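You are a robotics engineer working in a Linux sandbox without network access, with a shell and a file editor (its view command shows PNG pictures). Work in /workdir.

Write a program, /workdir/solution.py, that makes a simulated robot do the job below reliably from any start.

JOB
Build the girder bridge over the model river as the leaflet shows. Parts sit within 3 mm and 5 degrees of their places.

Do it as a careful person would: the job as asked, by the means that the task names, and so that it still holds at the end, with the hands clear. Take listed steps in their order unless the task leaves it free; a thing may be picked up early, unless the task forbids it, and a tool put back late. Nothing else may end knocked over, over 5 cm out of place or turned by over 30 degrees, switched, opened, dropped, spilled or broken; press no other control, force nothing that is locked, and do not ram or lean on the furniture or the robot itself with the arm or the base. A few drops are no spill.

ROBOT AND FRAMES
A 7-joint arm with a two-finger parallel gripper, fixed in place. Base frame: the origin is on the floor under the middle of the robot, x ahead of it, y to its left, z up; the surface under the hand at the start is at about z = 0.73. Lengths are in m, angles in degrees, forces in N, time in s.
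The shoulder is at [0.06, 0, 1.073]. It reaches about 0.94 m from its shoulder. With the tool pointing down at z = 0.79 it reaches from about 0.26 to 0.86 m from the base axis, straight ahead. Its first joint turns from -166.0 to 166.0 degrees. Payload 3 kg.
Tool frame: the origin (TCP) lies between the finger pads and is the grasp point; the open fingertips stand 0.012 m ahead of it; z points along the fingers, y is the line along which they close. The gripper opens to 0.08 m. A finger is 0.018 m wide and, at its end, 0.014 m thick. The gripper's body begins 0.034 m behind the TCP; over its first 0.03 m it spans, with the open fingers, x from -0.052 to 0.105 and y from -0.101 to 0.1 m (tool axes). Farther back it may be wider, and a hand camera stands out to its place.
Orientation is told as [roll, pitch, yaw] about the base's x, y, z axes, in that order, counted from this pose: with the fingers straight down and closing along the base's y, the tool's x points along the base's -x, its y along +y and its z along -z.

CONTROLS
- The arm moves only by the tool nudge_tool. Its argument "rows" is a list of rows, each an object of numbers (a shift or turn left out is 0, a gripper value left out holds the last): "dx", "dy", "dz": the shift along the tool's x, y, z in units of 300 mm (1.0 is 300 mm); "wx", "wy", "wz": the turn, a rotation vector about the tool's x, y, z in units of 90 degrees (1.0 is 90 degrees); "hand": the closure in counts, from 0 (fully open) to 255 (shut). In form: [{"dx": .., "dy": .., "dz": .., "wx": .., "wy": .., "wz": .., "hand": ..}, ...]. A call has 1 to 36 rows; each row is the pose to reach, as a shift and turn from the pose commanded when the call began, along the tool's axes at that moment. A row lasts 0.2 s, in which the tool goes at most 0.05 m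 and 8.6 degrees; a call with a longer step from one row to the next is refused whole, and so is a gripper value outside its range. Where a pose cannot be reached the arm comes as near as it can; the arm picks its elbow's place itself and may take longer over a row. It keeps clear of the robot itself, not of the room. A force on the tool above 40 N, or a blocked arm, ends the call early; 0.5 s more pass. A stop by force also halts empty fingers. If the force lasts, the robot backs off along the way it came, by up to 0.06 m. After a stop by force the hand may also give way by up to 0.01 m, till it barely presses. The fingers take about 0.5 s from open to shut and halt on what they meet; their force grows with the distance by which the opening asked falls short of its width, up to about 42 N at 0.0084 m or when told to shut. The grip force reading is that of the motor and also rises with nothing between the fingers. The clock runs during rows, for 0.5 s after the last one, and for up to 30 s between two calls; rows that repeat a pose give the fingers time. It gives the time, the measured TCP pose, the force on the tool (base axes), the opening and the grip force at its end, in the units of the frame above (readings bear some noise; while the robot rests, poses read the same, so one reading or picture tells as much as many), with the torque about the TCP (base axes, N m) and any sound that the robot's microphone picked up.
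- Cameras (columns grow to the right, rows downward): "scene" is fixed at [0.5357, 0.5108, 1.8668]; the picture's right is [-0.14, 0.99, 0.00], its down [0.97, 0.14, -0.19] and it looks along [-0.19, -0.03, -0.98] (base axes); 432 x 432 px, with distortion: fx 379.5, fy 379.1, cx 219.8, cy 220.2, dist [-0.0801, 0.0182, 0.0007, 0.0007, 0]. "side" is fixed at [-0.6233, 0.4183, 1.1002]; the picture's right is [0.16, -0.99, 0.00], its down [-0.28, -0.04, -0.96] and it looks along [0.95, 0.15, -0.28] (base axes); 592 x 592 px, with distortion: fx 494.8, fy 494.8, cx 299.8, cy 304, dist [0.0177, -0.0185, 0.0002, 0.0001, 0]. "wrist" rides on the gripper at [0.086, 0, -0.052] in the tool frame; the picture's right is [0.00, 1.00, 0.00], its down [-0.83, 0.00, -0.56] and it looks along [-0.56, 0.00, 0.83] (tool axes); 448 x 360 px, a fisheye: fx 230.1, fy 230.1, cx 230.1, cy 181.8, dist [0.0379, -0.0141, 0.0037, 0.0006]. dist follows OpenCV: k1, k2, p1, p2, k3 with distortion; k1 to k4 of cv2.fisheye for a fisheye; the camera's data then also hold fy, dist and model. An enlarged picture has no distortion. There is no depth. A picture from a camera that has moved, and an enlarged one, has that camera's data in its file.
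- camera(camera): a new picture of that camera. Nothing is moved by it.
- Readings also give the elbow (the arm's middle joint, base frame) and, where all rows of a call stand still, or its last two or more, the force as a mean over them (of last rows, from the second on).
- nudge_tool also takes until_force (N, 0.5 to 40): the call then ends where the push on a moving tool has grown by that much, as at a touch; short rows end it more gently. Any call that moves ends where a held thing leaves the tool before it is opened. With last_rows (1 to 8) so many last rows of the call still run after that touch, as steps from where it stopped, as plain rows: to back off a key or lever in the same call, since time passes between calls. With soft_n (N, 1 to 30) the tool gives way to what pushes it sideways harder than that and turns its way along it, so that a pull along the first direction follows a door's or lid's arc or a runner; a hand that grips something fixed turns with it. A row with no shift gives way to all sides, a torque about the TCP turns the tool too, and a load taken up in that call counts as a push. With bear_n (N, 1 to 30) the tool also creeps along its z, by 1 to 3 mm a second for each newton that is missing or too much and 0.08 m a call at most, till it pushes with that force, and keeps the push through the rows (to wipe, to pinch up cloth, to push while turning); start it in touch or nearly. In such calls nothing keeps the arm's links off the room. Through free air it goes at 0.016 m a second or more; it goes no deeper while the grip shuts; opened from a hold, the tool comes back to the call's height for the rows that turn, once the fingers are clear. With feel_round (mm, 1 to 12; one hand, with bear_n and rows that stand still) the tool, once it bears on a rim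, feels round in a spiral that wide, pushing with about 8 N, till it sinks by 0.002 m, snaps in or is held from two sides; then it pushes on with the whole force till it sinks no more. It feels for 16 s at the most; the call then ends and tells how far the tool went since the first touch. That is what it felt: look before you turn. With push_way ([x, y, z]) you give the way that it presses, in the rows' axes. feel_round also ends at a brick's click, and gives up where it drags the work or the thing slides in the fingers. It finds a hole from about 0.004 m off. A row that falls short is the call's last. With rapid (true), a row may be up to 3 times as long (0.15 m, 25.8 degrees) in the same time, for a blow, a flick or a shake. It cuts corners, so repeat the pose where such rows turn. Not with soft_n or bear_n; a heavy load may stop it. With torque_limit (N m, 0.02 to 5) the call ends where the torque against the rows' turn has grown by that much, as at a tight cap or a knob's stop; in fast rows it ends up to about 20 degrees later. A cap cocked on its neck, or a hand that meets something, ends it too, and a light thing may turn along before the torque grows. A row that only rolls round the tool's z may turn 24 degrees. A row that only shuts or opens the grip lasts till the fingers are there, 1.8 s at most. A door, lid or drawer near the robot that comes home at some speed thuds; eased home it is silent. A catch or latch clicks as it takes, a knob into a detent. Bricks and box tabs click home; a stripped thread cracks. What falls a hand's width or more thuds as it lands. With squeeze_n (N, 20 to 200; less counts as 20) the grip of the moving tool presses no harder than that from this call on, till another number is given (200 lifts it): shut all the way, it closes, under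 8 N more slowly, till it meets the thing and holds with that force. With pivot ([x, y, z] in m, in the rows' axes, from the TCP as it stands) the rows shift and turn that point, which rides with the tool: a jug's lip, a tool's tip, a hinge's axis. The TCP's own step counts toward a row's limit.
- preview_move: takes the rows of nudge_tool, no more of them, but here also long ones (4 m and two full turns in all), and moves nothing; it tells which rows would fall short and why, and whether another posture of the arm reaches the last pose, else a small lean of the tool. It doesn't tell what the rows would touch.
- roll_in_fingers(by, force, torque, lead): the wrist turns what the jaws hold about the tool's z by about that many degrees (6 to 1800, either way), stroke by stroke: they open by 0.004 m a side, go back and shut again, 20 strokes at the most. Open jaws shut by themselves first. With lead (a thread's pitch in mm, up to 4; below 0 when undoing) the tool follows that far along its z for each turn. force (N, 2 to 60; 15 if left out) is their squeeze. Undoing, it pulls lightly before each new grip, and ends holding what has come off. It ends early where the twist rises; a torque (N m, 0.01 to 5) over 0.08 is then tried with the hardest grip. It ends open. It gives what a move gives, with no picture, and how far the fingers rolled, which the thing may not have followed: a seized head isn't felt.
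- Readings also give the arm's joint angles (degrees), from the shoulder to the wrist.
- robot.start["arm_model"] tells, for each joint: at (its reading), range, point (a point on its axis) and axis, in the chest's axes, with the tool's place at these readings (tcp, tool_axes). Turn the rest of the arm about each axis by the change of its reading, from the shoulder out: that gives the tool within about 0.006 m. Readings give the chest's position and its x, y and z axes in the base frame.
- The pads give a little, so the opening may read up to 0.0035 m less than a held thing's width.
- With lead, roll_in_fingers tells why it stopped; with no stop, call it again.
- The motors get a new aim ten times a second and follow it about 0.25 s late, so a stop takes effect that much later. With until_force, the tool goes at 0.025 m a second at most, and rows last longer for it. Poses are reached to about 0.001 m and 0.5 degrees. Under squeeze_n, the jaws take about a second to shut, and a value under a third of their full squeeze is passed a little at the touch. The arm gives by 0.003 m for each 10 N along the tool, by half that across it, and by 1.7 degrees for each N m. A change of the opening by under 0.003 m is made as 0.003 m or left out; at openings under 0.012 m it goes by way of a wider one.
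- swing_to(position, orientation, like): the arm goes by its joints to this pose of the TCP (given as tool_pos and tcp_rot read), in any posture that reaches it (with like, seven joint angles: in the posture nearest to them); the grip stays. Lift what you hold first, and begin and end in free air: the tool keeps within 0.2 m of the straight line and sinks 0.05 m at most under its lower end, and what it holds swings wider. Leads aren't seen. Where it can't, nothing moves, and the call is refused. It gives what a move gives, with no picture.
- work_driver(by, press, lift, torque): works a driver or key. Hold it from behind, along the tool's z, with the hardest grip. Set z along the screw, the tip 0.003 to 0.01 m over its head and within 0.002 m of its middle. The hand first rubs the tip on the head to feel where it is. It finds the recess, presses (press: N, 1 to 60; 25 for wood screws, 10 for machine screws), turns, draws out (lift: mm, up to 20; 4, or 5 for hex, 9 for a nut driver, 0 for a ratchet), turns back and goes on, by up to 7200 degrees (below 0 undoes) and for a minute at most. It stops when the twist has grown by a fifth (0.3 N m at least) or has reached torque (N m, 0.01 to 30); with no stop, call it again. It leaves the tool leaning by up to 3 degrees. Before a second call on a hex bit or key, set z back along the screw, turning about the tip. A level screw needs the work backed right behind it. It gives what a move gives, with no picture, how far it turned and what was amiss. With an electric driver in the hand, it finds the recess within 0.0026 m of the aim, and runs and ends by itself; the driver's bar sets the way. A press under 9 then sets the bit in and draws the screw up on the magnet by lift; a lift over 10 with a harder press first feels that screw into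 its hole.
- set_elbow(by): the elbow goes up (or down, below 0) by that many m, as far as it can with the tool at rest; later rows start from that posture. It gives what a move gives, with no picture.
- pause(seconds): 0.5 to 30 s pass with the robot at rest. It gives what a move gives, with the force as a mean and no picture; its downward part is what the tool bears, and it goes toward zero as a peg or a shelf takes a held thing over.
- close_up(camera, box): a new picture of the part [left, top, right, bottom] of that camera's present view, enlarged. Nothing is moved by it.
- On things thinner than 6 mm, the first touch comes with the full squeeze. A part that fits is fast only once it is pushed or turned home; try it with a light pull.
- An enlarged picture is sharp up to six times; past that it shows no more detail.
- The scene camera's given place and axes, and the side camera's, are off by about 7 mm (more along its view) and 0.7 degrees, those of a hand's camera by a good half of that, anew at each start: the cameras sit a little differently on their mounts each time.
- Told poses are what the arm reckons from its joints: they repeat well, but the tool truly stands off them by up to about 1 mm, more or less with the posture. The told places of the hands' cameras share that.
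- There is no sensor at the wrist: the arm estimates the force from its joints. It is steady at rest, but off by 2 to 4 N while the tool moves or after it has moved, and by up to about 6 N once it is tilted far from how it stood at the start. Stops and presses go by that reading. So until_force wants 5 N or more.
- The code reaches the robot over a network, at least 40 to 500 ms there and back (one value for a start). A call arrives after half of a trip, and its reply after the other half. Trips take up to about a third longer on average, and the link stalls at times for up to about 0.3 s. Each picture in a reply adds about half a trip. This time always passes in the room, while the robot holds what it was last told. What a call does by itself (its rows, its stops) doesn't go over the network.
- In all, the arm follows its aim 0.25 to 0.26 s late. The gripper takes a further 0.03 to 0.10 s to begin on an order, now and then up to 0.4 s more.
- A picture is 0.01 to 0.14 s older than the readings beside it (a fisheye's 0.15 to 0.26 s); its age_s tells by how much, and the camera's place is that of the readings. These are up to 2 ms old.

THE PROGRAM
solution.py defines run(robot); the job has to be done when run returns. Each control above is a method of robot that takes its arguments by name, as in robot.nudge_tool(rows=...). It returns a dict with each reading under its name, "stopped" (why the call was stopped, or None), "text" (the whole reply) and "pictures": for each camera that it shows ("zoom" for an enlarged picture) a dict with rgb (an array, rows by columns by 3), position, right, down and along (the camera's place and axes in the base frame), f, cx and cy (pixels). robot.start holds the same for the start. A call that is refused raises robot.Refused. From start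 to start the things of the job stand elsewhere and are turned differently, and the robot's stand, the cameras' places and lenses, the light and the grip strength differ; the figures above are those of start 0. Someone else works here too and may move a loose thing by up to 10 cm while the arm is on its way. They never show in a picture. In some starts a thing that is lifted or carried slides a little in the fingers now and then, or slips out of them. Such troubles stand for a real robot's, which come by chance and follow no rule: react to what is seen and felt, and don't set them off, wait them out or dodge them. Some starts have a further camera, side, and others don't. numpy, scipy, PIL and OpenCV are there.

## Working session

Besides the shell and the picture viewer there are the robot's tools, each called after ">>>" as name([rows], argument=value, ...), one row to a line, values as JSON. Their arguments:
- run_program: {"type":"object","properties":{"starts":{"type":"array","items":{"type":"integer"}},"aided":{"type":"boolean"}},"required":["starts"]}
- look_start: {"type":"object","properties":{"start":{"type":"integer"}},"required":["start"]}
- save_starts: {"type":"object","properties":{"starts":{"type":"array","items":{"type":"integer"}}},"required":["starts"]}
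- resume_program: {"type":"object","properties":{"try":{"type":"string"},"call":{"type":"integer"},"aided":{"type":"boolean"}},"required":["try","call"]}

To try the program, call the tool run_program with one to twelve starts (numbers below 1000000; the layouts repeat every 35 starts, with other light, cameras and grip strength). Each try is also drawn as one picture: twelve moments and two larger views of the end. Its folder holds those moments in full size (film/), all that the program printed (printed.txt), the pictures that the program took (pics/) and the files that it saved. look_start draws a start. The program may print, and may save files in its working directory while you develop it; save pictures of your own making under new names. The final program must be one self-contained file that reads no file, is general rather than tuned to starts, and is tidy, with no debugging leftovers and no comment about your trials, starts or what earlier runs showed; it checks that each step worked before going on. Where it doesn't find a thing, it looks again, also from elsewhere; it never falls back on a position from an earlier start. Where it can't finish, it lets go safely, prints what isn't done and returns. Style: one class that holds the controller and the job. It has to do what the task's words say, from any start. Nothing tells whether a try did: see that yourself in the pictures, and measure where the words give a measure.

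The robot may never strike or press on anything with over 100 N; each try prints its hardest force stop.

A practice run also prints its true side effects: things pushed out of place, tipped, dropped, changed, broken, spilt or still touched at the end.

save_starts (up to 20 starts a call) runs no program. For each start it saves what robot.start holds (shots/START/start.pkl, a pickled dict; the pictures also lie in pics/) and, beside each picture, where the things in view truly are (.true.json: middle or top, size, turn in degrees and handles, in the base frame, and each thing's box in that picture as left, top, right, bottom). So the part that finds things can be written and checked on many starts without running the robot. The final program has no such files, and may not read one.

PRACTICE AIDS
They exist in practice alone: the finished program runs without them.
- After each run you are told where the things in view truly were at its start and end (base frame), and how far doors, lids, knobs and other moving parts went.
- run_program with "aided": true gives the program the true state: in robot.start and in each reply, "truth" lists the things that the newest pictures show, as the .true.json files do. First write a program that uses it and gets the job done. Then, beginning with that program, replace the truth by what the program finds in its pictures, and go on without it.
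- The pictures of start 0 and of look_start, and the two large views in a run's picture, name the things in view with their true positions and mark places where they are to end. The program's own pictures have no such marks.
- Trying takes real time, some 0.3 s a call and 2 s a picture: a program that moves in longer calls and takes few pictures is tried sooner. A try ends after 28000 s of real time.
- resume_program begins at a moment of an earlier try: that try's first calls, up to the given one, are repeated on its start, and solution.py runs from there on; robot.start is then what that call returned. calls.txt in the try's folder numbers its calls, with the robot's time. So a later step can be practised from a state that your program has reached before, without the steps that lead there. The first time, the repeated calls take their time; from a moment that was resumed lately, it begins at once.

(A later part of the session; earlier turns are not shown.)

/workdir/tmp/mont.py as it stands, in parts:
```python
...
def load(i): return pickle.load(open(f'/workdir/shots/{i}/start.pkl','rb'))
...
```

View /workdir/tmp/m_scene0.png

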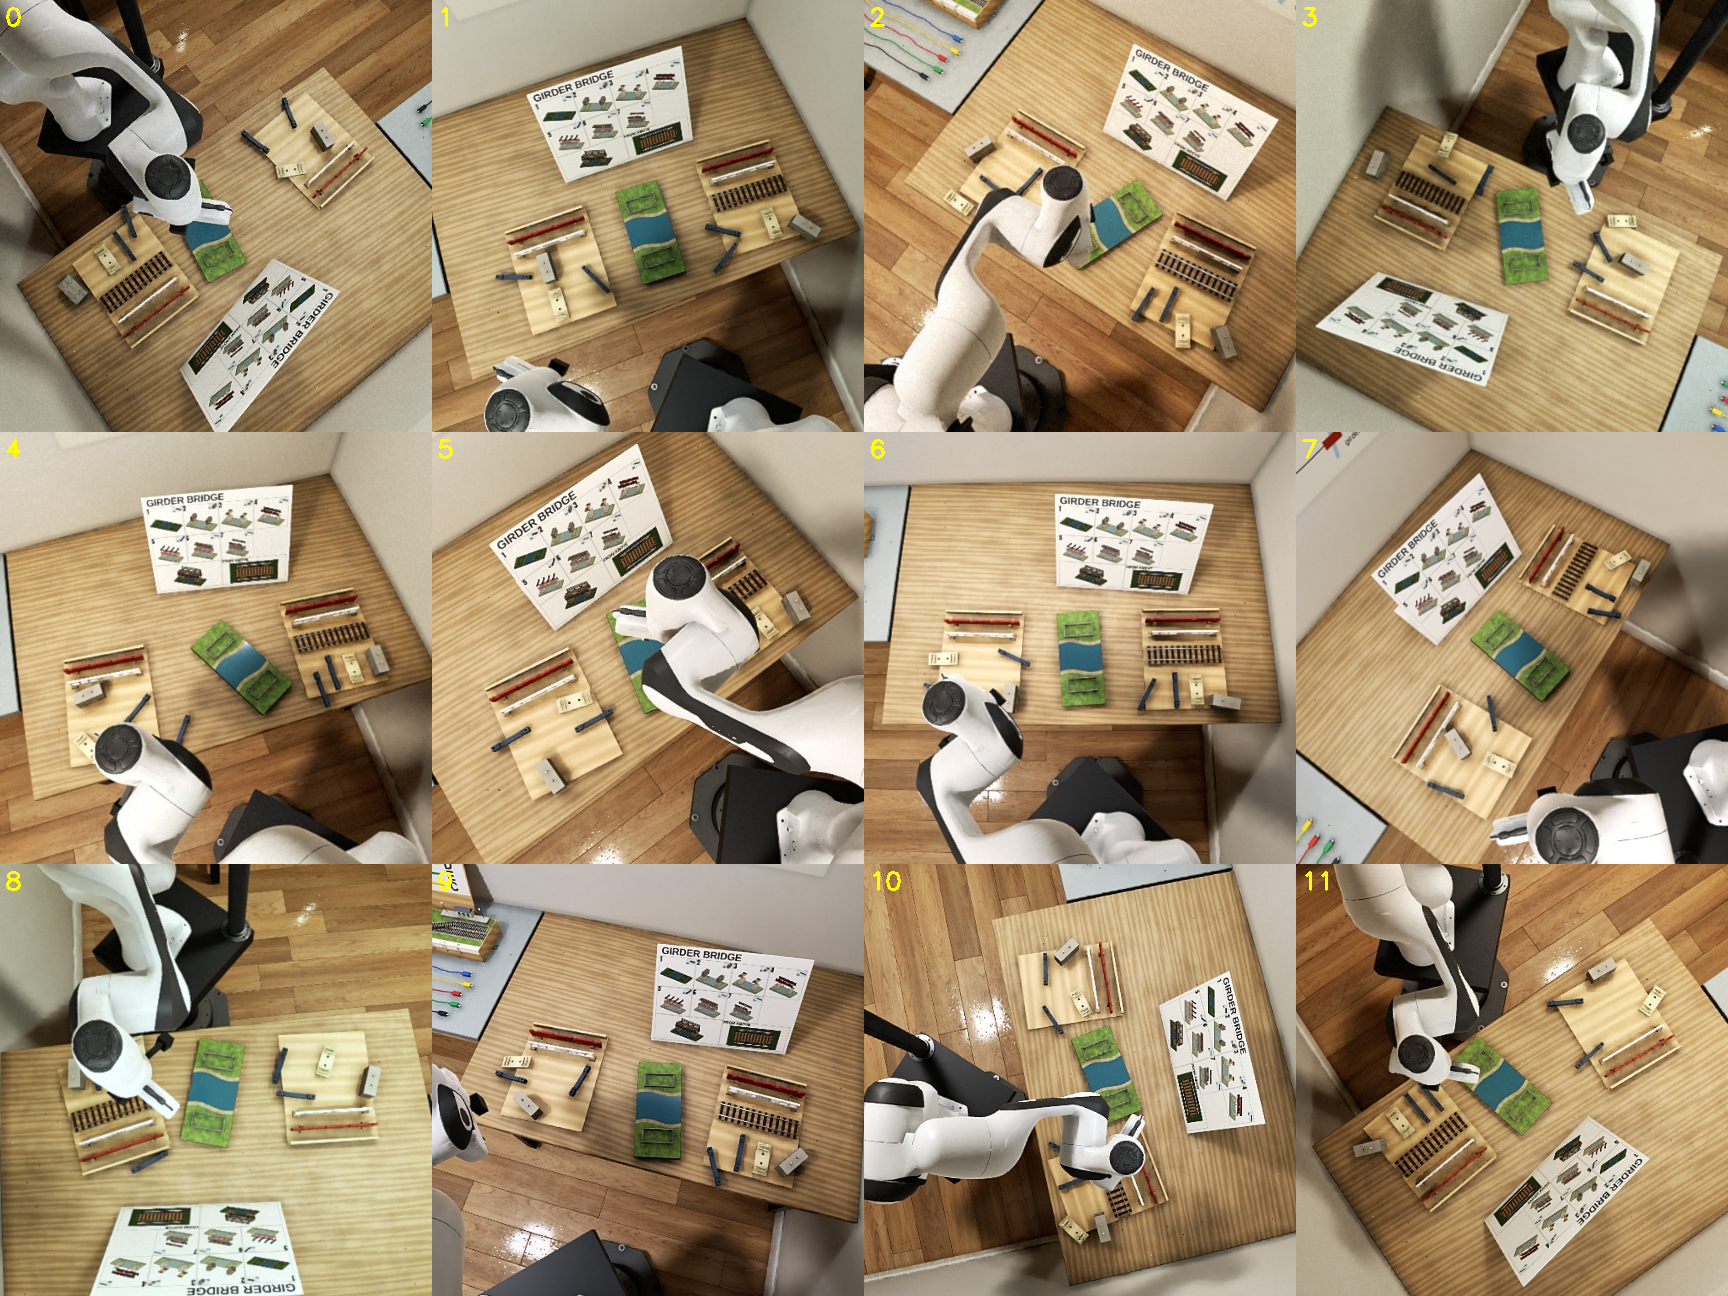

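```bash
cd /workdir; cat > tmp/truth.py <<'E'
import json,glob,numpy as np
def truth(i):
    out=[]
    for f in sorted(glob.glob(f'/workdir/shots/{i}/pics/*.true.json')):
        for t in json.load(open(f))['things']:
            if not any(o['name']==t['name'] and o['centre']==t['centre'] for o in out): out.append(t)
    return out
if __name__=='__main__':
  for i in range(35):
    T=truth(i)
    print('==',i,len(T))
    s=''
    for t in sorted(T,key=lambda t:t['name']):
        c=t['centre']
        s+=f" {t['name'].split()[-1][:5]}({c[0]:.2f},{c[1]:.2f},{c[2]:.3f},r{np.hypot(c[0]-.06,c[1]):.2f},y{t['yaw']:.0f}"+(f",T{t['tilt']}" if t['tilt'] else '')+")"
    print(s)
E
python3 tmp/truth.py | head -40
cat > solution.py <<'E'
import numpy as np
def run(robot):
    r=robot.close_up(camera='scene',box=[90,40,270,190])
    print(r['text'])
    r=robot.close_up(camera='scene',box=[95,60,185,130])
    r=robot.close_up(camera='scene',box=[170,45,260,115])
    r=robot.close_up(camera='scene',box=[110,115,200,185])
    r=robot.close_up(camera='scene',box=[180,100,270,170])
    r=robot.close_up(camera='scene',box=[170,175,280,285])
    r=robot.close_up(camera='scene',box=[50,195,200,345])
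    r=robot.close_up(camera='scene',box=[255,130,395,280])
    print({k:v for k,v in r['pictures']['zoom'].items() if k!='rgb'}, r['pictures']['zoom']['rgb'].shape)
    r=robot.camera(camera='side')
E
```

```text
== 0 16
 board(0.53,0.26,0.743,r0.54,y-44) leafl(0.64,0.63,0.863,r0.86,y-33) raili(0.10,0.80,0.758,r0.80,y-40) raili(0.59,0.32,0.758,r0.61,y-44) beam(-0.06,0.66,0.748,r0.67,y-64) beam(0.06,0.56,0.748,r0.56,y-31) beam(0.44,0.21,0.748,r0.44,y-44) beam(0.36,0.21,0.748,r0.37,y-60) cap(0.14,0.68,0.746,r0.69,y-162) cap(0.49,0.17,0.746,r0.46,y-44) girde(0.13,0.83,0.757,r0.83,y-40) girde(0.61,0.34,0.757,r0.65,y-44) base(0.36,0.45,0.742,r0.54,y37) pier(0.02,0.77,0.765,r0.77,y-54) pier(0.59,0.09,0.746,r0.54,y146,T90) deck(0.54,0.27,0.747,r0.55,y-44)
== 1 15
 board(0.23,0.64,0.743,r0.66,y-46) raili(0.28,0.69,0.758,r0.73,y-46) raili(0.72,0.26,0.758,r0.71,y-48) beam(0.15,0.75,0.747,r0.75,y24,T9) beam(0.25,0.53,0.748,r0.56,y-19) beam(0.53,0.25,0.748,r0.53,y-171) beam(0.46,0.21,0.746,r0.45,y-105,T8) cap(0.14,0.59,0.746,r0.60,y-46) cap(0.61,0.13,0.746,r0.56,y-48) girde(0.32,0.72,0.757,r0.76,y-46) girde(0.75,0.29,0.757,r0.75,y-48) base(0.44,0.45,0.742,r0.59,y-138) pier(0.22,0.66,0.765,r0.68,y135) pier(0.63,0.04,0.765,r0.57,y170) deck(0.67,0.22,0.747,r0.65,y-48)
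== 2 15
 board(0.29,0.67,0.743,r0.71,y-45) raili(0.34,0.73,0.758,r0.78,y-45) raili(0.74,0.31,0.758,r0.75,y-39) beam(0.30,0.63,0.748,r0.67,y-53) beam(0.19,0.64,0.748,r0.65,y40) beam(0.60,0.20,0.748,r0.58,y-39) beam(0.54,0.21,0.748,r0.52,y134) cap(0.08,0.61,0.738,r0.62,y42) cap(0.62,0.12,0.746,r0.58,y166) girde(0.37,0.76,0.757,r0.82,y-45) girde(0.77,0.34,0.757,r0.79,y-39) base(0.50,0.46,0.742,r0.63,y21) pier(0.17,0.76,0.763,r0.77,y-71,T12) pier(0.72,0.07,0.764,r0.66,y7,T10) deck(0.70,0.26,0.747,r0.69,y-39)
== 3 15
 board(0.18,0.68,0.743,r0.69,y-44) raili(0.23,0.73,0.758,r0.75,y-44) raili(0.70,0.27,0.758,r0.69,y-45) beam(0.28,0.62,0.748,r0.66,y-142) beam(0.21,0.56,0.748,r0.58,y6) beam(0.60,0.18,0.748,r0.57,y35) beam(0.48,0.24,0.736,r0.48,y135,T90) cap(0.12,0.51,0.745,r0.52,y-109,T11) cap(0.55,0.09,0.746,r0.50,y-38,T10) girde(0.26,0.76,0.757,r0.79,y-44) girde(0.73,0.30,0.757,r0.73,y-45) base(0.43,0.45,0.742,r0.58,y-103) pier(0.14,0.65,0.765,r0.65,y-140) pier(0.79,0.08,0.757,r0.73,y143) deck(0.65,0.22,0.747,r0.63,y-45)
== 4 15
 board(0.17,0.68,0.743,r0.69,y-50) raili(0.23,0.73,0.758,r0.75,y-50) raili(0.71,0.25,0.758,r0.69,y-49) beam(0.20,0.60,0.748,r0.62,y82) beam(0.20,0.46,0.740,r0.48,y-81) beam(0.55,0.16,0.748,r0.52,y-49) beam(0.49,0.17,0.748,r0.46,y134) cap(0.04,0.67,0.746,r0.67,y-15) cap(0.59,0.11,0.746,r0.55,y-49) girde(0.26,0.76,0.757,r0.78,y-50) girde(0.74,0.28,0.757,r0.73,y-49) base(0.45,0.41,0.742,r0.56,y-106) pier(0.16,0.74,0.765,r0.75,y53) pier(0.64,0.06,0.765,r0.58,y-49) deck(0.66,0.20,0.747,r0.63,y-49)
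== 5 16
 board(0.59,0.26,0.743,r0.59,y-45) leafl(0.66,0.66,0.863,r0.89,y-42) raili(0.26,0.72,0.758,r0.75,y-54) raili(0.65,0.32,0.758,r0.67,y-45) beam(0.22,0.57,0.748,r0.60,y38) beam(0.14,0.77,0.748,r0.78,y-140) beam(0.50,0.22,0.748,r0.49,y-45) beam(0.46,0.26,0.748,r0.48,y-45) cap(0.26,0.63,0.746,r0.66,y-153) cap(0.54,0.17,0.746,r0.51,y-45) girde(0.29,0.75,0.757,r0.78,y-54) girde(0.68,0.34,0.757,r0.71,y-45) base(0.41,0.47,0.742,r0.59,y30) pier(0.07,0.65,0.765,r0.65,y-44) pier(0.59,0.09,0.765,r0.54,y123) deck(0.60,0.27,0.747,r0.60,y-45)
== 6 15
 board(0.13,0.65,0.743,r0.65,y-47) raili(0.18,0.70,0.758,r0.71,y-47) raili(0.62,0.27,0.758,r0.62,y-44) beam(-0.02,0.66,0.748,r0.67,y21) beam(0.21,0.58,0.748,r0.60,y-160) beam(0.48,0.17,0.748,r0.45,y-44) beam(0.41,0.22,0.748,r0.41,y-73) cap(0.05,0.73,0.746,r0.73,y-134) cap(0.52,0.12,0.746,r0.48,y-44) girde(0.21,0.73,0.757,r0.74,y-47) girde(0.65,0.30,0.757,r0.66,y-44) base(0.35,0.44,0.742,r0.53,y-131) pier(0.11,0.50,0.765,r0.50,y129) pier(0.55,0.04,0.765,r0.49,y34) deck(0.58,0.22,0.747,r0.56,y-44)
== 7 15
 board(0.26,0.68,0.743,r0.70,y-42) raili(0.31,0.73,0.758,r0.77,y-42) raili(0.78,0.27,0.758,r0.77,y-43) beam(0.16,0.74,0.748,r0.74,y149) beam(0.34,0.57,0.748,r0.64,y-91,T11) beam(0.64,0.16,0.748,r0.60,y-43) beam(0.57,0.17,0.748,r0.54,y158) cap(0.20,0.58,0.746,r0.60,y144) cap(0.74,0.07,0.746,r0.69,y19) girde(0.34,0.76,0.757,r0.81,y-42) girde(0.81,0.30,0.757,r0.81,y-43) base(0.50,0.46,0.742,r0.63,y-144) pier(0.27,0.68,0.765,r0.71,y113) pier(0.68,0.02,0.757,r0.62,y46) deck(0.74,0.22,0.747,r0.71,y-43)
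== 8 16
 board(0.48,0.24,0.743,r0.48,y-33) leafl(0.60,0.66,0.863,r0.85,y-49) raili(0.11,0.72,0.758,r0.72,y-48) raili(0.52,0.30,0.758,r0.55,y-33) beam(0.14,0.61,0.748,r0.62,y32) beam(0.10,0.53,0.747,r0.53,y-72,T18) beam(0.43,0.14,0.748,r0.40,y142) beam(0.53,0.42,0.740,r0.63,y67) cap(0.00,0.62,0.746,r0.63,y-71) cap(0.31,0.20,0.746,r0.32,y141) girde(0.14,0.75,0.757,r0.75,y-48) girde(0.54,0.34,0.757,r0.59,y-33) base(0.27,0.43,0.742,r0.48,y29) pier(-0.02,0.75,0.765,r0.75,y-68) pier(0.47,0.11,0.765,r0.42,y133) deck(0.48,0.25,0.747,r0.49,y-33)
== 9 15
 board(0.27,0.66,0.743,r0.69,y-42) raili(0.32,0.72,0.758,r0.76,y-42) raili(0.76,0.28,0.758,r0.75,y-46) beam(0.15,0.72,0.748,r0.72,y41,T9) beam(0.32,0.60,0.748,r0.66,y123) beam(0.61,0.19,0.748,r0.58,y-46) beam(0.53,0.19,0.748,r0.50,y161) cap(0.18,0.76,0.746,r0.77,y-126,T9) cap(0.65,0.14,0.746,r0.61,y-46) girde(0.35,0.75,0.757,r0.80,y-42) girde(0.79,0.31,0.757,r0.79,y-46) base(0.48,0.41,0.742,r0.59,y57) pier(0.16,0.60,0.765,r0.61,y-161) pier(0.71,0.09,0.765,r0.65,y-84) deck(0.71,0.24,0.747,r0.69,y-46)
== 10 16
 board(0.56,0.14,0.743,r0.52,y-37) leafl(0.62,0.61,0.863,r0.83,y-46) raili(0.18,0.65,0.758,r0.66,y-49) raili(0.61,0.20,0.758,r0.58,y-37) beam(0.03,0.60,0.748,r0.60,y-146) beam(0.14,0.47,0.748,r0.48,y67) beam(0.48,0.08,0.748,r0.42,y-37) beam(0.40,0.14,0.746,r0.36,y-84,T9) cap(0.19,0.57,0.746,r0.58,y-119) cap(0.55,-0.05,0.746,r0.50,y79) girde(0.21,0.68,0.757,r0.69,y-49) girde(0.63,0.23,0.757,r0.62,y-37) base(0.38,0.42,0.742,r0.53,y-36) pier(0.06,0.68,0.765,r0.68,y167) pier(0.62,0.01,0.765,r0.56,y46) deck(0.57,0.14,0.747,r0.53,y-37)
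== 11 15
 board(0.63,0.14,0.743,r0.59,y-40) raili(0.25,0.65,0.758,r0.68,y-49) raili(0.68,0.19,0.758,r0.65,y-40) beam(0.31,0.54,0.748,r0.59,y-127) beam(0.17,0.45,0.748,r0.46,y16) beam(0.54,0.08,0.748,r0.49,y-40) beam(0.50,0.12,0.748,r0.46,y-40) cap(0.11,0.70,0.746,r0.70,y65) cap(0.59,0.04,0.746,r0.53,y-40) girde(0.28,0.68,0.757,r0.72,y-49) girde(0.71,0.22,0.757,r0.68,y-40) base(0.44,0.30,0.742,r0.48,y-122) pier(0.06,0.53,0.765,r0.53,y-139) pier(0.68,-0.03,0.764,r0.62,y25,T9) deck(0.64,0.14,0.747,r0.60,y-40)
== 12 16
 board(0.63,0.17,0.743,r0.59,y-37) board(0.24,0.58,0.743,r0.61,y-49) raili(0.30,0.63,0.758,r0.67,y-49) raili(0.67,0.23,0.758,r0.65,y-37) beam(0.18,0.53,0.748,r0.54,y134) beam(0.20,0.43,0.748,r0.45,y130) beam(0.52,0.09,0.748,r0.47,y-68) beam(0.48,0.14,0.748,r0.45,y153) cap(0.07,0.57,0.746,r0.57,y66) cap(0.59,0.07,0.746,r0.54,y-37) girde(0.33,0.65,0.757,r0.71,y-49) girde(0.70,0.26,0.757,r0.69,y-37) base(0.41,0.36,0.742,r0.51,y-120) pier(0.16,0.63,0.765,r0.64,y99) pier(0.65,0.03,0.765,r0.59,y-37) deck(0.63,0.18,0.747,r0.60,y-37)
== 13 15
 board(0.56,0.36,0.743,r0.62,y-92) raili(0.63,0.36,0.758,r0.68,y-92) raili(0.65,-0.29,0.758,r0.65,y-97) beam(0.49,0.39,0.748,r0.58,y144) beam(0.57,0.32,0.748,r0.60,y-158) beam(0.48,-0.23,0.748,r0.48,y-97) beam(0.46,-0.14,0.748,r0.43,y-13) cap(0.46,0.24,0.746,r0.47,y64,T13) cap(0.47,-0.29,0.746,r0.51,y-97) girde(0.68,0.36,0.757,r0.71,y-92) girde(0.69,-0.29,0.757,r0.69,y-97) base(0.53,0.08,0.742,r0.48,y-161) pier(0.44,0.50,0.764,r0.63,y180,T10) pier(0.42,-0.38,0.765,r0.53,y151) deck(0.58,-0.28,0.747,r0.59,y-97)
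== 14 15
 board(0.16,0.73,0.743,r0.74,y-47) raili(0.21,0.78,0.758,r0.79,y-47) raili(0.68,0.29,0.758,r0.68,y-53) beam(0.02,0.73,0.748,r0.74,y-27) beam(0.24,0.65,0.748,r0.68,y-18) beam(0.48,0.18,0.748,r0.46,y149) beam(0.48,0.30,0.748,r0.52,y-44) cap(0.06,0.60,0.746,r0.61,y-160,T12) cap(0.56,0.17,0.746,r0.53,y-53) girde(0.24,0.81,0.757,r0.83,y-47) girde(0.71,0.32,0.757,r0.73,y-53) base(0.45,0.45,0.742,r0.59,y52) pier(0.10,0.81,0.765,r0.81,y38) pier(0.59,0.10,0.765,r0.54,y25) deck(0.70,0.15,0.743,r0.65,y-50,T2)
== 15 15
 board(0.10,0.71,0.743,r0.71,y-41) raili(0.15,0.77,0.758,r0.77,y-41) raili(0.57,0.31,0.758,r0.60,y-45) beam(0.13,0.63,0.748,r0.63,y37) beam(0.14,0.70,0.748,r0.71,y-140) beam(0.43,0.21,0.748,r0.42,y-45) beam(0.36,0.25,0.748,r0.39,y148) cap(0.05,0.58,0.746,r0.58,y-71) cap(0.45,0.13,0.746,r0.41,y129) girde(0.17,0.80,0.757,r0.81,y-41) girde(0.60,0.34,0.757,r0.64,y-45) base(0.27,0.50,0.742,r0.54,y42) pier(-0.09,0.66,0.765,r0.68,y-19,T10) pier(0.55,0.11,0.765,r0.50,y124) deck(0.53,0.26,0.747,r0.54,y-45)
== 16 15
 board(0.50,0.42,0.743,r0.60,y-96) raili(0.57,0.41,0.758,r0.65,y-96) raili(0.60,-0.28,0.758,r0.61,y-90) beam(0.40,0.40,0.748,r0.52,y-96) beam(0.50,0.45,0.748,r0.63,y-80) beam(0.42,-0.25,0.748,r0.44,y-90) beam(0.42,-0.20,0.748,r0.41,y-90) cap(0.52,0.24,0.738,r0.52,y86) cap(0.42,-0.31,0.746,r0.48,y-90) girde(0.61,0.41,0.757,r0.68,y-96) girde(0.64,-0.29,0.757,r0.64,y-90) base(0.51,0.02,0.742,r0.45,y161) pier(0.39,0.50,0.765,r0.60,y-42) pier(0.34,-0.36,0.761,r0.46,y18,T17) deck(0.53,-0.28,0.747,r0.55,y-90)
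== 17 15
 board(0.64,0.29,0.743,r0.65,y-42) raili(0.26,0.76,0.758,r0.79,y-49) raili(0.69,0.35,0.758,r0.72,y-42) beam(0.22,0.70,0.748,r0.72,y-98) beam(0.15,0.59,0.748,r0.60,y-9) beam(0.55,0.24,0.748,r0.55,y-42) beam(0.48,0.30,0.747,r0.52,y44,T8) cap(0.11,0.67,0.746,r0.68,y-49) cap(0.60,0.20,0.746,r0.57,y-42) girde(0.29,0.79,0.757,r0.82,y-49) girde(0.72,0.38,0.757,r0.76,y-42) base(0.46,0.54,0.742,r0.67,y-50) pier(0.05,0.77,0.763,r0.77,y170,T10) pier(0.65,0.09,0.763,r0.60,y-156,T8) deck(0.65,0.30,0.747,r0.66,y-42)
== 18 15
 board(0.15,0.70,0.743,r0.71,y-50) raili(0.21,0.75,0.758,r0.76,y-50) raili(0.65,0.32,0.758,r0.67,y-37) beam(0.15,0.55,0.748,r0.56,y74) beam(0.01,0.71,0.748,r0.72,y-45) beam(0.52,0.20,0.748,r0.50,y-37) beam(0.42,0.24,0.747,r0.44,y-149,T8) cap(0.19,0.66,0.746,r0.67,y-161) cap(0.57,0.17,0.746,r0.54,y-37) girde(0.24,0.77,0.757,r0.79,y-50) girde(0.68,0.36,0.757,r0.71,y-37) base(0.36,0.46,0.742,r0.55,y-119) pier(0.09,0.79,0.765,r0.79,y15) pier(0.65,0.12,0.765,r0.60,y-88) deck(0.61,0.27,0.747,r0.61,y-37)
== 19 15
 board(0.68,0.14,0.743,r0.63,y-30) raili(0.23,0.66,0.758,r0.68,y-31) raili(0.71,0.20,0.758,r0.68,y-30) beam(0.19,0.58,0.748,r0.59,y44) beam(0.06,0.72,0.740,r0.72,y-52) beam(0.60,0.07,0.748,r0.54,y-30) beam(0.55,0.10,0.748,r0.50,y-30) cap(0.06,0.56,0.746,r0.56,y50) cap(0.65,0.04,0.746,r0.59,y-30) girde(0.25,0.69,0.757,r0.72,y-31) girde(0.73,0.24,0.757,r0.72,y-30) base(0.37,0.39,0.742,r0.50,y-149) pier(0.18,0.47,0.765,r0.48,y-121) pier(0.58,-0.02,0.762,r0.52,y-56,T6) deck(0.71,0.14,0.744,r0.67,y145,T2)Exception ignored on flushing sys.stdout:
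BrokenPipeError: [Errno 32] Broken pipe
```

>>> run_program(starts=[1], aided=true)

```text
start 1: the program ran to its end; ended at 1 s after 9 calls; force stops 0; side effects: none; picture: runs/003_start1/film.png
truly, at the start (base frame, m): river base middle [0.442, 0.447, 0.742], turned -138.0 degrees; stone pier middle [0.218, 0.664, 0.765], turned 135.0 degrees; pier cap middle [0.141, 0.592, 0.746], turned -46.0 degrees; plate girder middle [0.315, 0.72, 0.757], turned -46.0 degrees; cross beam middle [0.155, 0.746, 0.747], turned 24.0 degrees; cross beam middle [0.248, 0.527, 0.748], turned -19.0 degrees; bridge railing middle [0.285, 0.691, 0.758], turned -46.0 degrees; stone pier middle [0.631, 0.039, 0.765], turned 170.0 degrees; pier cap middle [0.609, 0.128, 0.746], turned -48.0 degrees; plate girder middle [0.749, 0.292, 0.757], turned -48.0 degrees; cross beam middle [0.528, 0.252, 0.748], turned -171.0 degrees; cross beam middle [0.457, 0.215, 0.746], turned -105.0 degrees; bridge railing middle [0.718, 0.264, 0.758], turned -48.0 degrees; track deck middle [0.669, 0.221, 0.747], turned -48.0 degrees; bridge parts board middle [0.232, 0.639, 0.743], turned -46.0 degrees
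truly, at the end (base frame, m): river base middle [0.442, 0.447, 0.742], turned -138.0 degrees; stone pier middle [0.218, 0.664, 0.765], turned 135.0 degrees; pier cap middle [0.141, 0.592, 0.746], turned -46.0 degrees; plate girder middle [0.315, 0.72, 0.757], turned -46.0 degrees; cross beam middle [0.155, 0.746, 0.747], turned 24.0 degrees; cross beam middle [0.248, 0.527, 0.748], turned -19.0 degrees; bridge railing middle [0.285, 0.691, 0.758], turned -46.0 degrees; stone pier middle [0.631, 0.039, 0.765], turned 170.0 degrees; pier cap middle [0.609, 0.128, 0.746], turned -48.0 degrees; plate girder middle [0.749, 0.292, 0.757], turned -48.0 degrees; cross beam middle [0.528, 0.252, 0.748], turned -171.0 degrees; cross beam middle [0.457, 0.215, 0.746], turned -105.0 degrees; bridge railing middle [0.718, 0.264, 0.758], turned -48.0 degrees; track deck middle [0.669, 0.221, 0.747], turned -48.0 degrees; bridge parts board middle [0.232, 0.639, 0.743], turned -46.0 degrees
2.34 times; it has an f, cx and cy of its own
{'position': array([0.2187, 0.331 , 1.8217]), 'right': array([ 0.4173, -0.9088,  0.    ]), 'down': array([-0.8791, -0.4036, -0.2537]), 'along': array([ 0.2305,  0.1058, -0.9673]), 'f': 1069.4, 'cx': -85.9, 'cy': 260.2, 'age_s': 0.1} (432, 432, 3)
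```

```bash
cd /workdir; ls -R runs | head -60; cat runs/003_start1/calls.txt; python3 tmp/truth.py | tail -30
```

```text
runs:
003_start1

runs/003_start1:
calls.txt
film
film.png
pics
printed.txt
solution.py

runs/003_start1/film:
00_0s.png
01_0s.png
02_0s.png
03_0s.png
04_0s.png
05_0s.png
06_1s.png
07_1s.png
08_1s.png
09_1s.png
10_1s.png
11_1s.png

runs/003_start1/pics:
000_scene.json
000_scene.png
000_side.json
000_side.png
000_wrist.json
000_wrist.png
001_zoom.json
001_zoom.png
002_zoom.json
002_zoom.png
003_zoom.json
003_zoom.png
004_zoom.json
004_zoom.png
005_zoom.json
005_zoom.png
006_zoom.json
006_zoom.png
007_zoom.json
007_zoom.png
008_zoom.json
008_zoom.png
009_side.json
009_side.png
1 0.1 s close_up
2 0.2 s close_up
3 0.4 s close_up
4 0.6 s close_up
5 0.7 s close_up
6 0.9 s close_up
7 1.0 s close_up
8 1.2 s close_up
9 1.3 s camera
== 20 16
 board(0.46,0.26,0.743,r0.48,y-39) leafl(0.58,0.63,0.863,r0.82,y-35) raili(0.06,0.78,0.758,r0.78,y-40) raili(0.51,0.32,0.758,r0.55,y-39) beam(0.05,0.70,0.748,r0.70,y37) beam(-0.02,0.63,0.748,r0.63,y-96) beam(0.38,0.21,0.748,r0.38,y-39) beam(0.30,0.26,0.748,r0.36,y-152) cap(-0.12,0.66,0.746,r0.69,y-20) cap(0.40,0.12,0.746,r0.36,y-53) girde(0.09,0.82,0.757,r0.82,y-40) girde(0.54,0.35,0.757,r0.59,y-39) base(0.22,0.48,0.742,r0.51,y137) pier(-0.03,0.77,0.765,r0.77,y-142) pier(0.44,0.05,0.762,r0.38,y136,T7) deck(0.47,0.27,0.747,r0.49,y-39)
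== 21 14
 raili(0.20,0.79,0.758,r0.80,y-44) raili(0.64,0.35,0.758,r0.67,y-42) beam(0.18,0.61,0.748,r0.62,y-11) beam(0.04,0.65,0.748,r0.65,y119) beam(0.49,0.24,0.748,r0.50,y-42) beam(0.46,0.28,0.748,r0.48,y-42) cap(0.11,0.77,0.746,r0.77,y60) cap(0.52,0.17,0.746,r0.49,y-102) girde(0.23,0.82,0.757,r0.83,y-44) girde(0.66,0.38,0.757,r0.71,y-42) base(0.43,0.55,0.742,r0.66,y-45) pier(-0.03,0.76,0.763,r0.76,y86,T9) pier(0.64,0.10,0.746,r0.59,y150,T90) deck(0.59,0.30,0.747,r0.61,y-42)
== 22 15
 board(0.62,0.24,0.743,r0.61,y-48) raili(0.23,0.74,0.758,r0.76,y-47) raili(0.67,0.29,0.758,r0.68,y-48) beam(0.09,0.54,0.746,r0.54,y60,T17) beam(0.09,0.78,0.747,r0.78,y-125,T8) beam(0.50,0.17,0.748,r0.47,y-57) beam(0.44,0.22,0.748,r0.44,y108) cap(0.25,0.61,0.746,r0.63,y-113) cap(0.56,0.16,0.746,r0.53,y-48) girde(0.26,0.77,0.757,r0.79,y-47) girde(0.70,0.32,0.757,r0.72,y-48) base(0.35,0.49,0.742,r0.57,y46) pier(-0.02,0.66,0.764,r0.67,y117,T10) pier(0.60,0.08,0.765,r0.55,y114) deck(0.62,0.25,0.747,r0.62,y-48)
== 23 15
 board(0.23,0.70,0.743,r0.73,y-48) raili(0.29,0.76,0.758,r0.79,y-48) raili(0.73,0.32,0.758,r0.74,y-50) beam(0.16,0.77,0.748,r0.78,y-51) beam(0.29,0.60,0.748,r0.64,y138) beam(0.58,0.23,0.748,r0.57,y-50) beam(0.54,0.27,0.748,r0.55,y-50) cap(0.06,0.67,0.746,r0.67,y107) cap(0.62,0.18,0.746,r0.59,y-50) girde(0.32,0.78,0.757,r0.82,y-48) girde(0.76,0.34,0.757,r0.78,y-50) base(0.45,0.49,0.742,r0.62,y42) pier(0.22,0.49,0.757,r0.51,y-100) pier(0.65,0.07,0.764,r0.60,y-112,T9) deck(0.68,0.27,0.747,r0.68,y-50)
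== 24 14
 raili(0.31,0.72,0.758,r0.76,y-45) raili(0.80,0.26,0.758,r0.78,y-43) beam(0.19,0.52,0.748,r0.54,y-88) beam(0.28,0.52,0.748,r0.57,y-47) beam(0.66,0.16,0.748,r0.62,y-43) beam(0.62,0.19,0.748,r0.59,y-43) cap(0.20,0.74,0.746,r0.75,y15) cap(0.69,0.13,0.746,r0.64,y143) girde(0.34,0.75,0.757,r0.80,y-45) girde(0.82,0.29,0.757,r0.82,y-43) base(0.56,0.38,0.742,r0.63,y50) pier(0.14,0.65,0.765,r0.66,y152) pier(0.75,0.07,0.765,r0.70,y-43) deck(0.75,0.21,0.747,r0.73,y-43)
== 25 15
 board(0.62,0.25,0.743,r0.62,y-47) raili(0.23,0.72,0.758,r0.74,y-40) raili(0.68,0.30,0.758,r0.69,y-47) beam(0.13,0.56,0.748,r0.56,y130) beam(0.17,0.67,0.748,r0.68,y-168) beam(0.49,0.20,0.748,r0.47,y114) beam(0.67,0.12,0.747,r0.62,y-128,T8) cap(0.05,0.63,0.746,r0.63,y142) cap(0.54,0.13,0.746,r0.50,y101) girde(0.26,0.75,0.757,r0.78,y-40) girde(0.71,0.33,0.757,r0.73,y-47) base(0.43,0.45,0.742,r0.58,y27) pier(0.26,0.61,0.765,r0.65,y111) pier(0.63,0.08,0.765,r0.58,y44,T11) deck(0.63,0.26,0.747,r0.62,y-47)
== 26 15
 board(0.65,-0.25,0.743,r0.64,y-100) raili(0.74,0.34,0.758,r0.76,y-90) raili(0.72,-0.26,0.758,r0.71,y-100) beam(0.59,0.31,0.748,r0.62,y63) beam(0.54,0.24,0.748,r0.54,y-69) beam(0.52,-0.18,0.748,r0.50,y77) beam(0.52,-0.21,0.748,r0.50,y82) cap(0.69,0.35,0.746,r0.72,y-176) cap(0.55,-0.26,0.746,r0.55,y-100) girde(0.78,0.34,0.757,r0.80,y-90) girde(0.76,-0.27,0.757,r0.75,y-100) base(0.65,0.05,0.742,r0.59,y-18) pier(0.52,0.42,0.765,r0.62,y142) pier(0.55,-0.34,0.765,r0.59,y121) deck(0.66,-0.25,0.747,r0.65,y-100)
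== 27 15
 board(0.51,0.26,0.743,r0.52,y-48) raili(0.11,0.77,0.758,r0.77,y-36) raili(0.56,0.31,0.758,r0.59,y-48) beam(0.14,0.65,0.748,r0.65,y-65) beam(0.02,0.76,0.748,r0.76,y-80) beam(0.41,0.22,0.748,r0.42,y-48) beam(0.38,0.26,0.748,r0.41,y-48) cap(-0.01,0.64,0.746,r0.65,y-36) cap(0.43,0.17,0.746,r0.41,y-33) girde(0.13,0.80,0.757,r0.80,y-36) girde(0.59,0.34,0.757,r0.63,y-48) base(0.28,0.48,0.742,r0.53,y43) pier(0.06,0.55,0.765,r0.55,y-22) pier(0.54,0.06,0.746,r0.48,y-73,T90) deck(0.52,0.27,0.747,r0.53,y-48)
== 28 15
 board(0.67,0.20,0.743,r0.64,y-44) raili(0.26,0.70,0.758,r0.73,y-50) raili(0.72,0.25,0.758,r0.70,y-44) beam(0.24,0.65,0.748,r0.67,y19) beam(0.16,0.51,0.748,r0.52,y121) beam(0.56,0.13,0.748,r0.51,y-61) beam(0.50,0.20,0.748,r0.48,y-1) cap(0.11,0.62,0.746,r0.62,y-50) cap(0.62,0.10,0.746,r0.57,y-44) girde(0.29,0.73,0.757,r0.77,y-50) girde(0.74,0.28,0.757,r0.74,y-44) base(0.44,0.42,0.742,r0.57,y-152) pier(0.08,0.74,0.764,r0.74,y64,T9) pier(0.62,0.04,0.765,r0.57,y138) deck(0.67,0.20,0.747,r0.64,y-44)
== 29 15
 board(0.21,0.64,0.743,r0.66,y-47) raili(0.26,0.69,0.758,r0.72,y-47) raili(0.71,0.27,0.758,r0.70,y-46) beam(0.21,0.63,0.748,r0.65,y65) beam(0.25,0.53,0.748,r0.56,y-57) beam(0.52,0.14,0.748,r0.48,y-31) beam(0.60,0.24,0.748,r0.59,y-40) cap(0.12,0.54,0.746,r0.54,y39) cap(0.61,0.12,0.746,r0.56,y-46) girde(0.29,0.72,0.757,r0.76,y-47) girde(0.74,0.29,0.757,r0.74,y-46) base(0.45,0.46,0.742,r0.60,y-52) pier(0.07,0.68,0.765,r0.68,y-56) pier(0.67,0.07,0.765,r0.62,y114) deck(0.73,0.15,0.743,r0.69,y-40,T2)
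== 30 15
 board(0.12,0.62,0.743,r0.63,y-51) raili(0.18,0.67,0.758,r0.68,y-51) raili(0.55,0.26,0.758,r0.55,y-43) beam(0.19,0.58,0.748,r0.60,y-123) beam(0.09,0.47,0.748,r0.47,y72) beam(0.41,0.16,0.748,r0.38,y-43) beam(0.34,0.17,0.748,r0.33,y-47) cap(-0.00,0.58,0.746,r0.58,y-160) cap(0.44,0.06,0.746,r0.39,y-144) girde(0.21,0.70,0.757,r0.71,y-51) girde(0.58,0.29,0.757,r0.59,y-43) base(0.32,0.42,0.742,r0.50,y51) pier(0.02,0.70,0.765,r0.70,y-51) pier(0.55,0.08,0.765,r0.50,y-146,T11) deck(0.50,0.21,0.747,r0.49,y-43)
== 31 15
 board(0.65,0.20,0.743,r0.62,y-47) raili(0.27,0.72,0.758,r0.75,y-41) raili(0.70,0.25,0.758,r0.69,y-47) beam(0.21,0.49,0.748,r0.51,y-27) beam(0.14,0.79,0.736,r0.79,y132,T90) beam(0.49,0.15,0.748,r0.46,y39) beam(0.51,0.22,0.748,r0.50,y-162) cap(0.28,0.57,0.746,r0.62,y83) cap(0.59,0.11,0.746,r0.54,y-47) girde(0.30,0.75,0.757,r0.79,y-41) girde(0.73,0.28,0.757,r0.73,y-47) base(0.47,0.44,0.742,r0.60,y-43) pier(0.14,0.57,0.765,r0.58,y18) pier(0.65,0.04,0.765,r0.59,y57) deck(0.65,0.20,0.747,r0.63,y-47)
== 32 15
 board(0.61,0.27,0.743,r0.61,y-50) raili(0.23,0.73,0.758,r0.75,y-50) raili(0.66,0.32,0.758,r0.68,y-50) beam(0.14,0.71,0.748,r0.71,y59) beam(0.22,0.60,0.748,r0.62,y165) beam(0.51,0.24,0.748,r0.51,y-50) beam(0.48,0.28,0.748,r0.50,y-50) cap(0.08,0.64,0.746,r0.64,y-50) cap(0.52,0.16,0.746,r0.49,y-81) girde(0.26,0.76,0.757,r0.78,y-50) girde(0.70,0.35,0.757,r0.73,y-50) base(0.38,0.46,0.742,r0.56,y54) pier(-0.02,0.70,0.764,r0.71,y-176,T10) pier(0.59,0.14,0.765,r0.55,y-50) deck(0.61,0.28,0.747,r0.62,y-50)
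== 33 15
 board(0.14,0.59,0.743,r0.60,y-54) raili(0.20,0.64,0.758,r0.65,y-54) raili(0.66,0.19,0.758,r0.63,y-51) beam(0.12,0.57,0.748,r0.58,y35) beam(0.03,0.66,0.748,r0.66,y-59) beam(0.50,0.11,0.748,r0.45,y-51) beam(0.44,0.12,0.748,r0.40,y138) cap(0.02,0.50,0.746,r0.50,y-39) cap(0.54,0.06,0.746,r0.48,y-51) girde(0.23,0.66,0.757,r0.68,y-54) girde(0.69,0.22,0.757,r0.66,y-51) base(0.32,0.36,0.742,r0.45,y-150) pier(0.13,0.64,0.765,r0.64,y-147) pier(0.56,-0.04,0.765,r0.50,y157) deck(0.60,0.15,0.747,r0.57,y-51)
== 34 15
 board(0.23,0.68,0.743,r0.70,y-47) raili(0.29,0.73,0.758,r0.77,y-47) raili(0.75,0.31,0.758,r0.75,y-45) beam(0.20,0.75,0.748,r0.76,y-165) beam(0.25,0.54,0.748,r0.57,y26) beam(0.60,0.21,0.748,r0.58,y-45) beam(0.55,0.30,0.740,r0.58,y-48) cap(0.15,0.62,0.746,r0.62,y-60) cap(0.51,0.22,0.746,r0.50,y-150) girde(0.32,0.76,0.757,r0.80,y-47) girde(0.78,0.34,0.757,r0.79,y-45) base(0.51,0.53,0.742,r0.69,y-40) pier(0.07,0.75,0.746,r0.75,y-46,T90) pier(0.65,0.14,0.765,r0.60,y15) deck(0.79,0.18,0.743,r0.75,y128,T2)
```

```bash
cd /workdir; cat > tmp/m.py <<'E'
import sys,cv2,numpy as np
# usage: m.py out cols scale files...
out=sys.argv[1]; cols=int(sys.argv[2]); sc=float(sys.argv[3]); fs=sys.argv[4:]
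ims=[cv2.imread(f) for f in fs]
ims=[cv2.resize(i,None,fx=sc,fy=sc,interpolation=cv2.INTER_CUBIC if sc>1 else cv2.INTER_AREA) for i in ims]
H=max(i.shape[0] for i in ims); W=max(i.shape[1] for i in ims)
rows=(len(ims)+cols-1)//cols
M=np.zeros((rows*H,cols*W,3),np.uint8)
for k,i in enumerate(ims):
    r,c=divmod(k,cols); M[r*H:r*H+i.shape[0],c*W:c*W+i.shape[1]]=i
    cv2.putText(M,fs[k].split('/')[-1][:-4],(c*W+3,r*H+14),0,0.45,(0,255,255),1)
cv2.imwrite(out,M)
E
python3 tmp/m.py tmp/a.png 2 2 runs/003_start1/pics/00[2-5]_zoom.png; python3 tmp/m.py tmp/b.png 3 1.4 runs/003_start1/pics/00[6-8]_zoom.png
```

```text
(no output)
```

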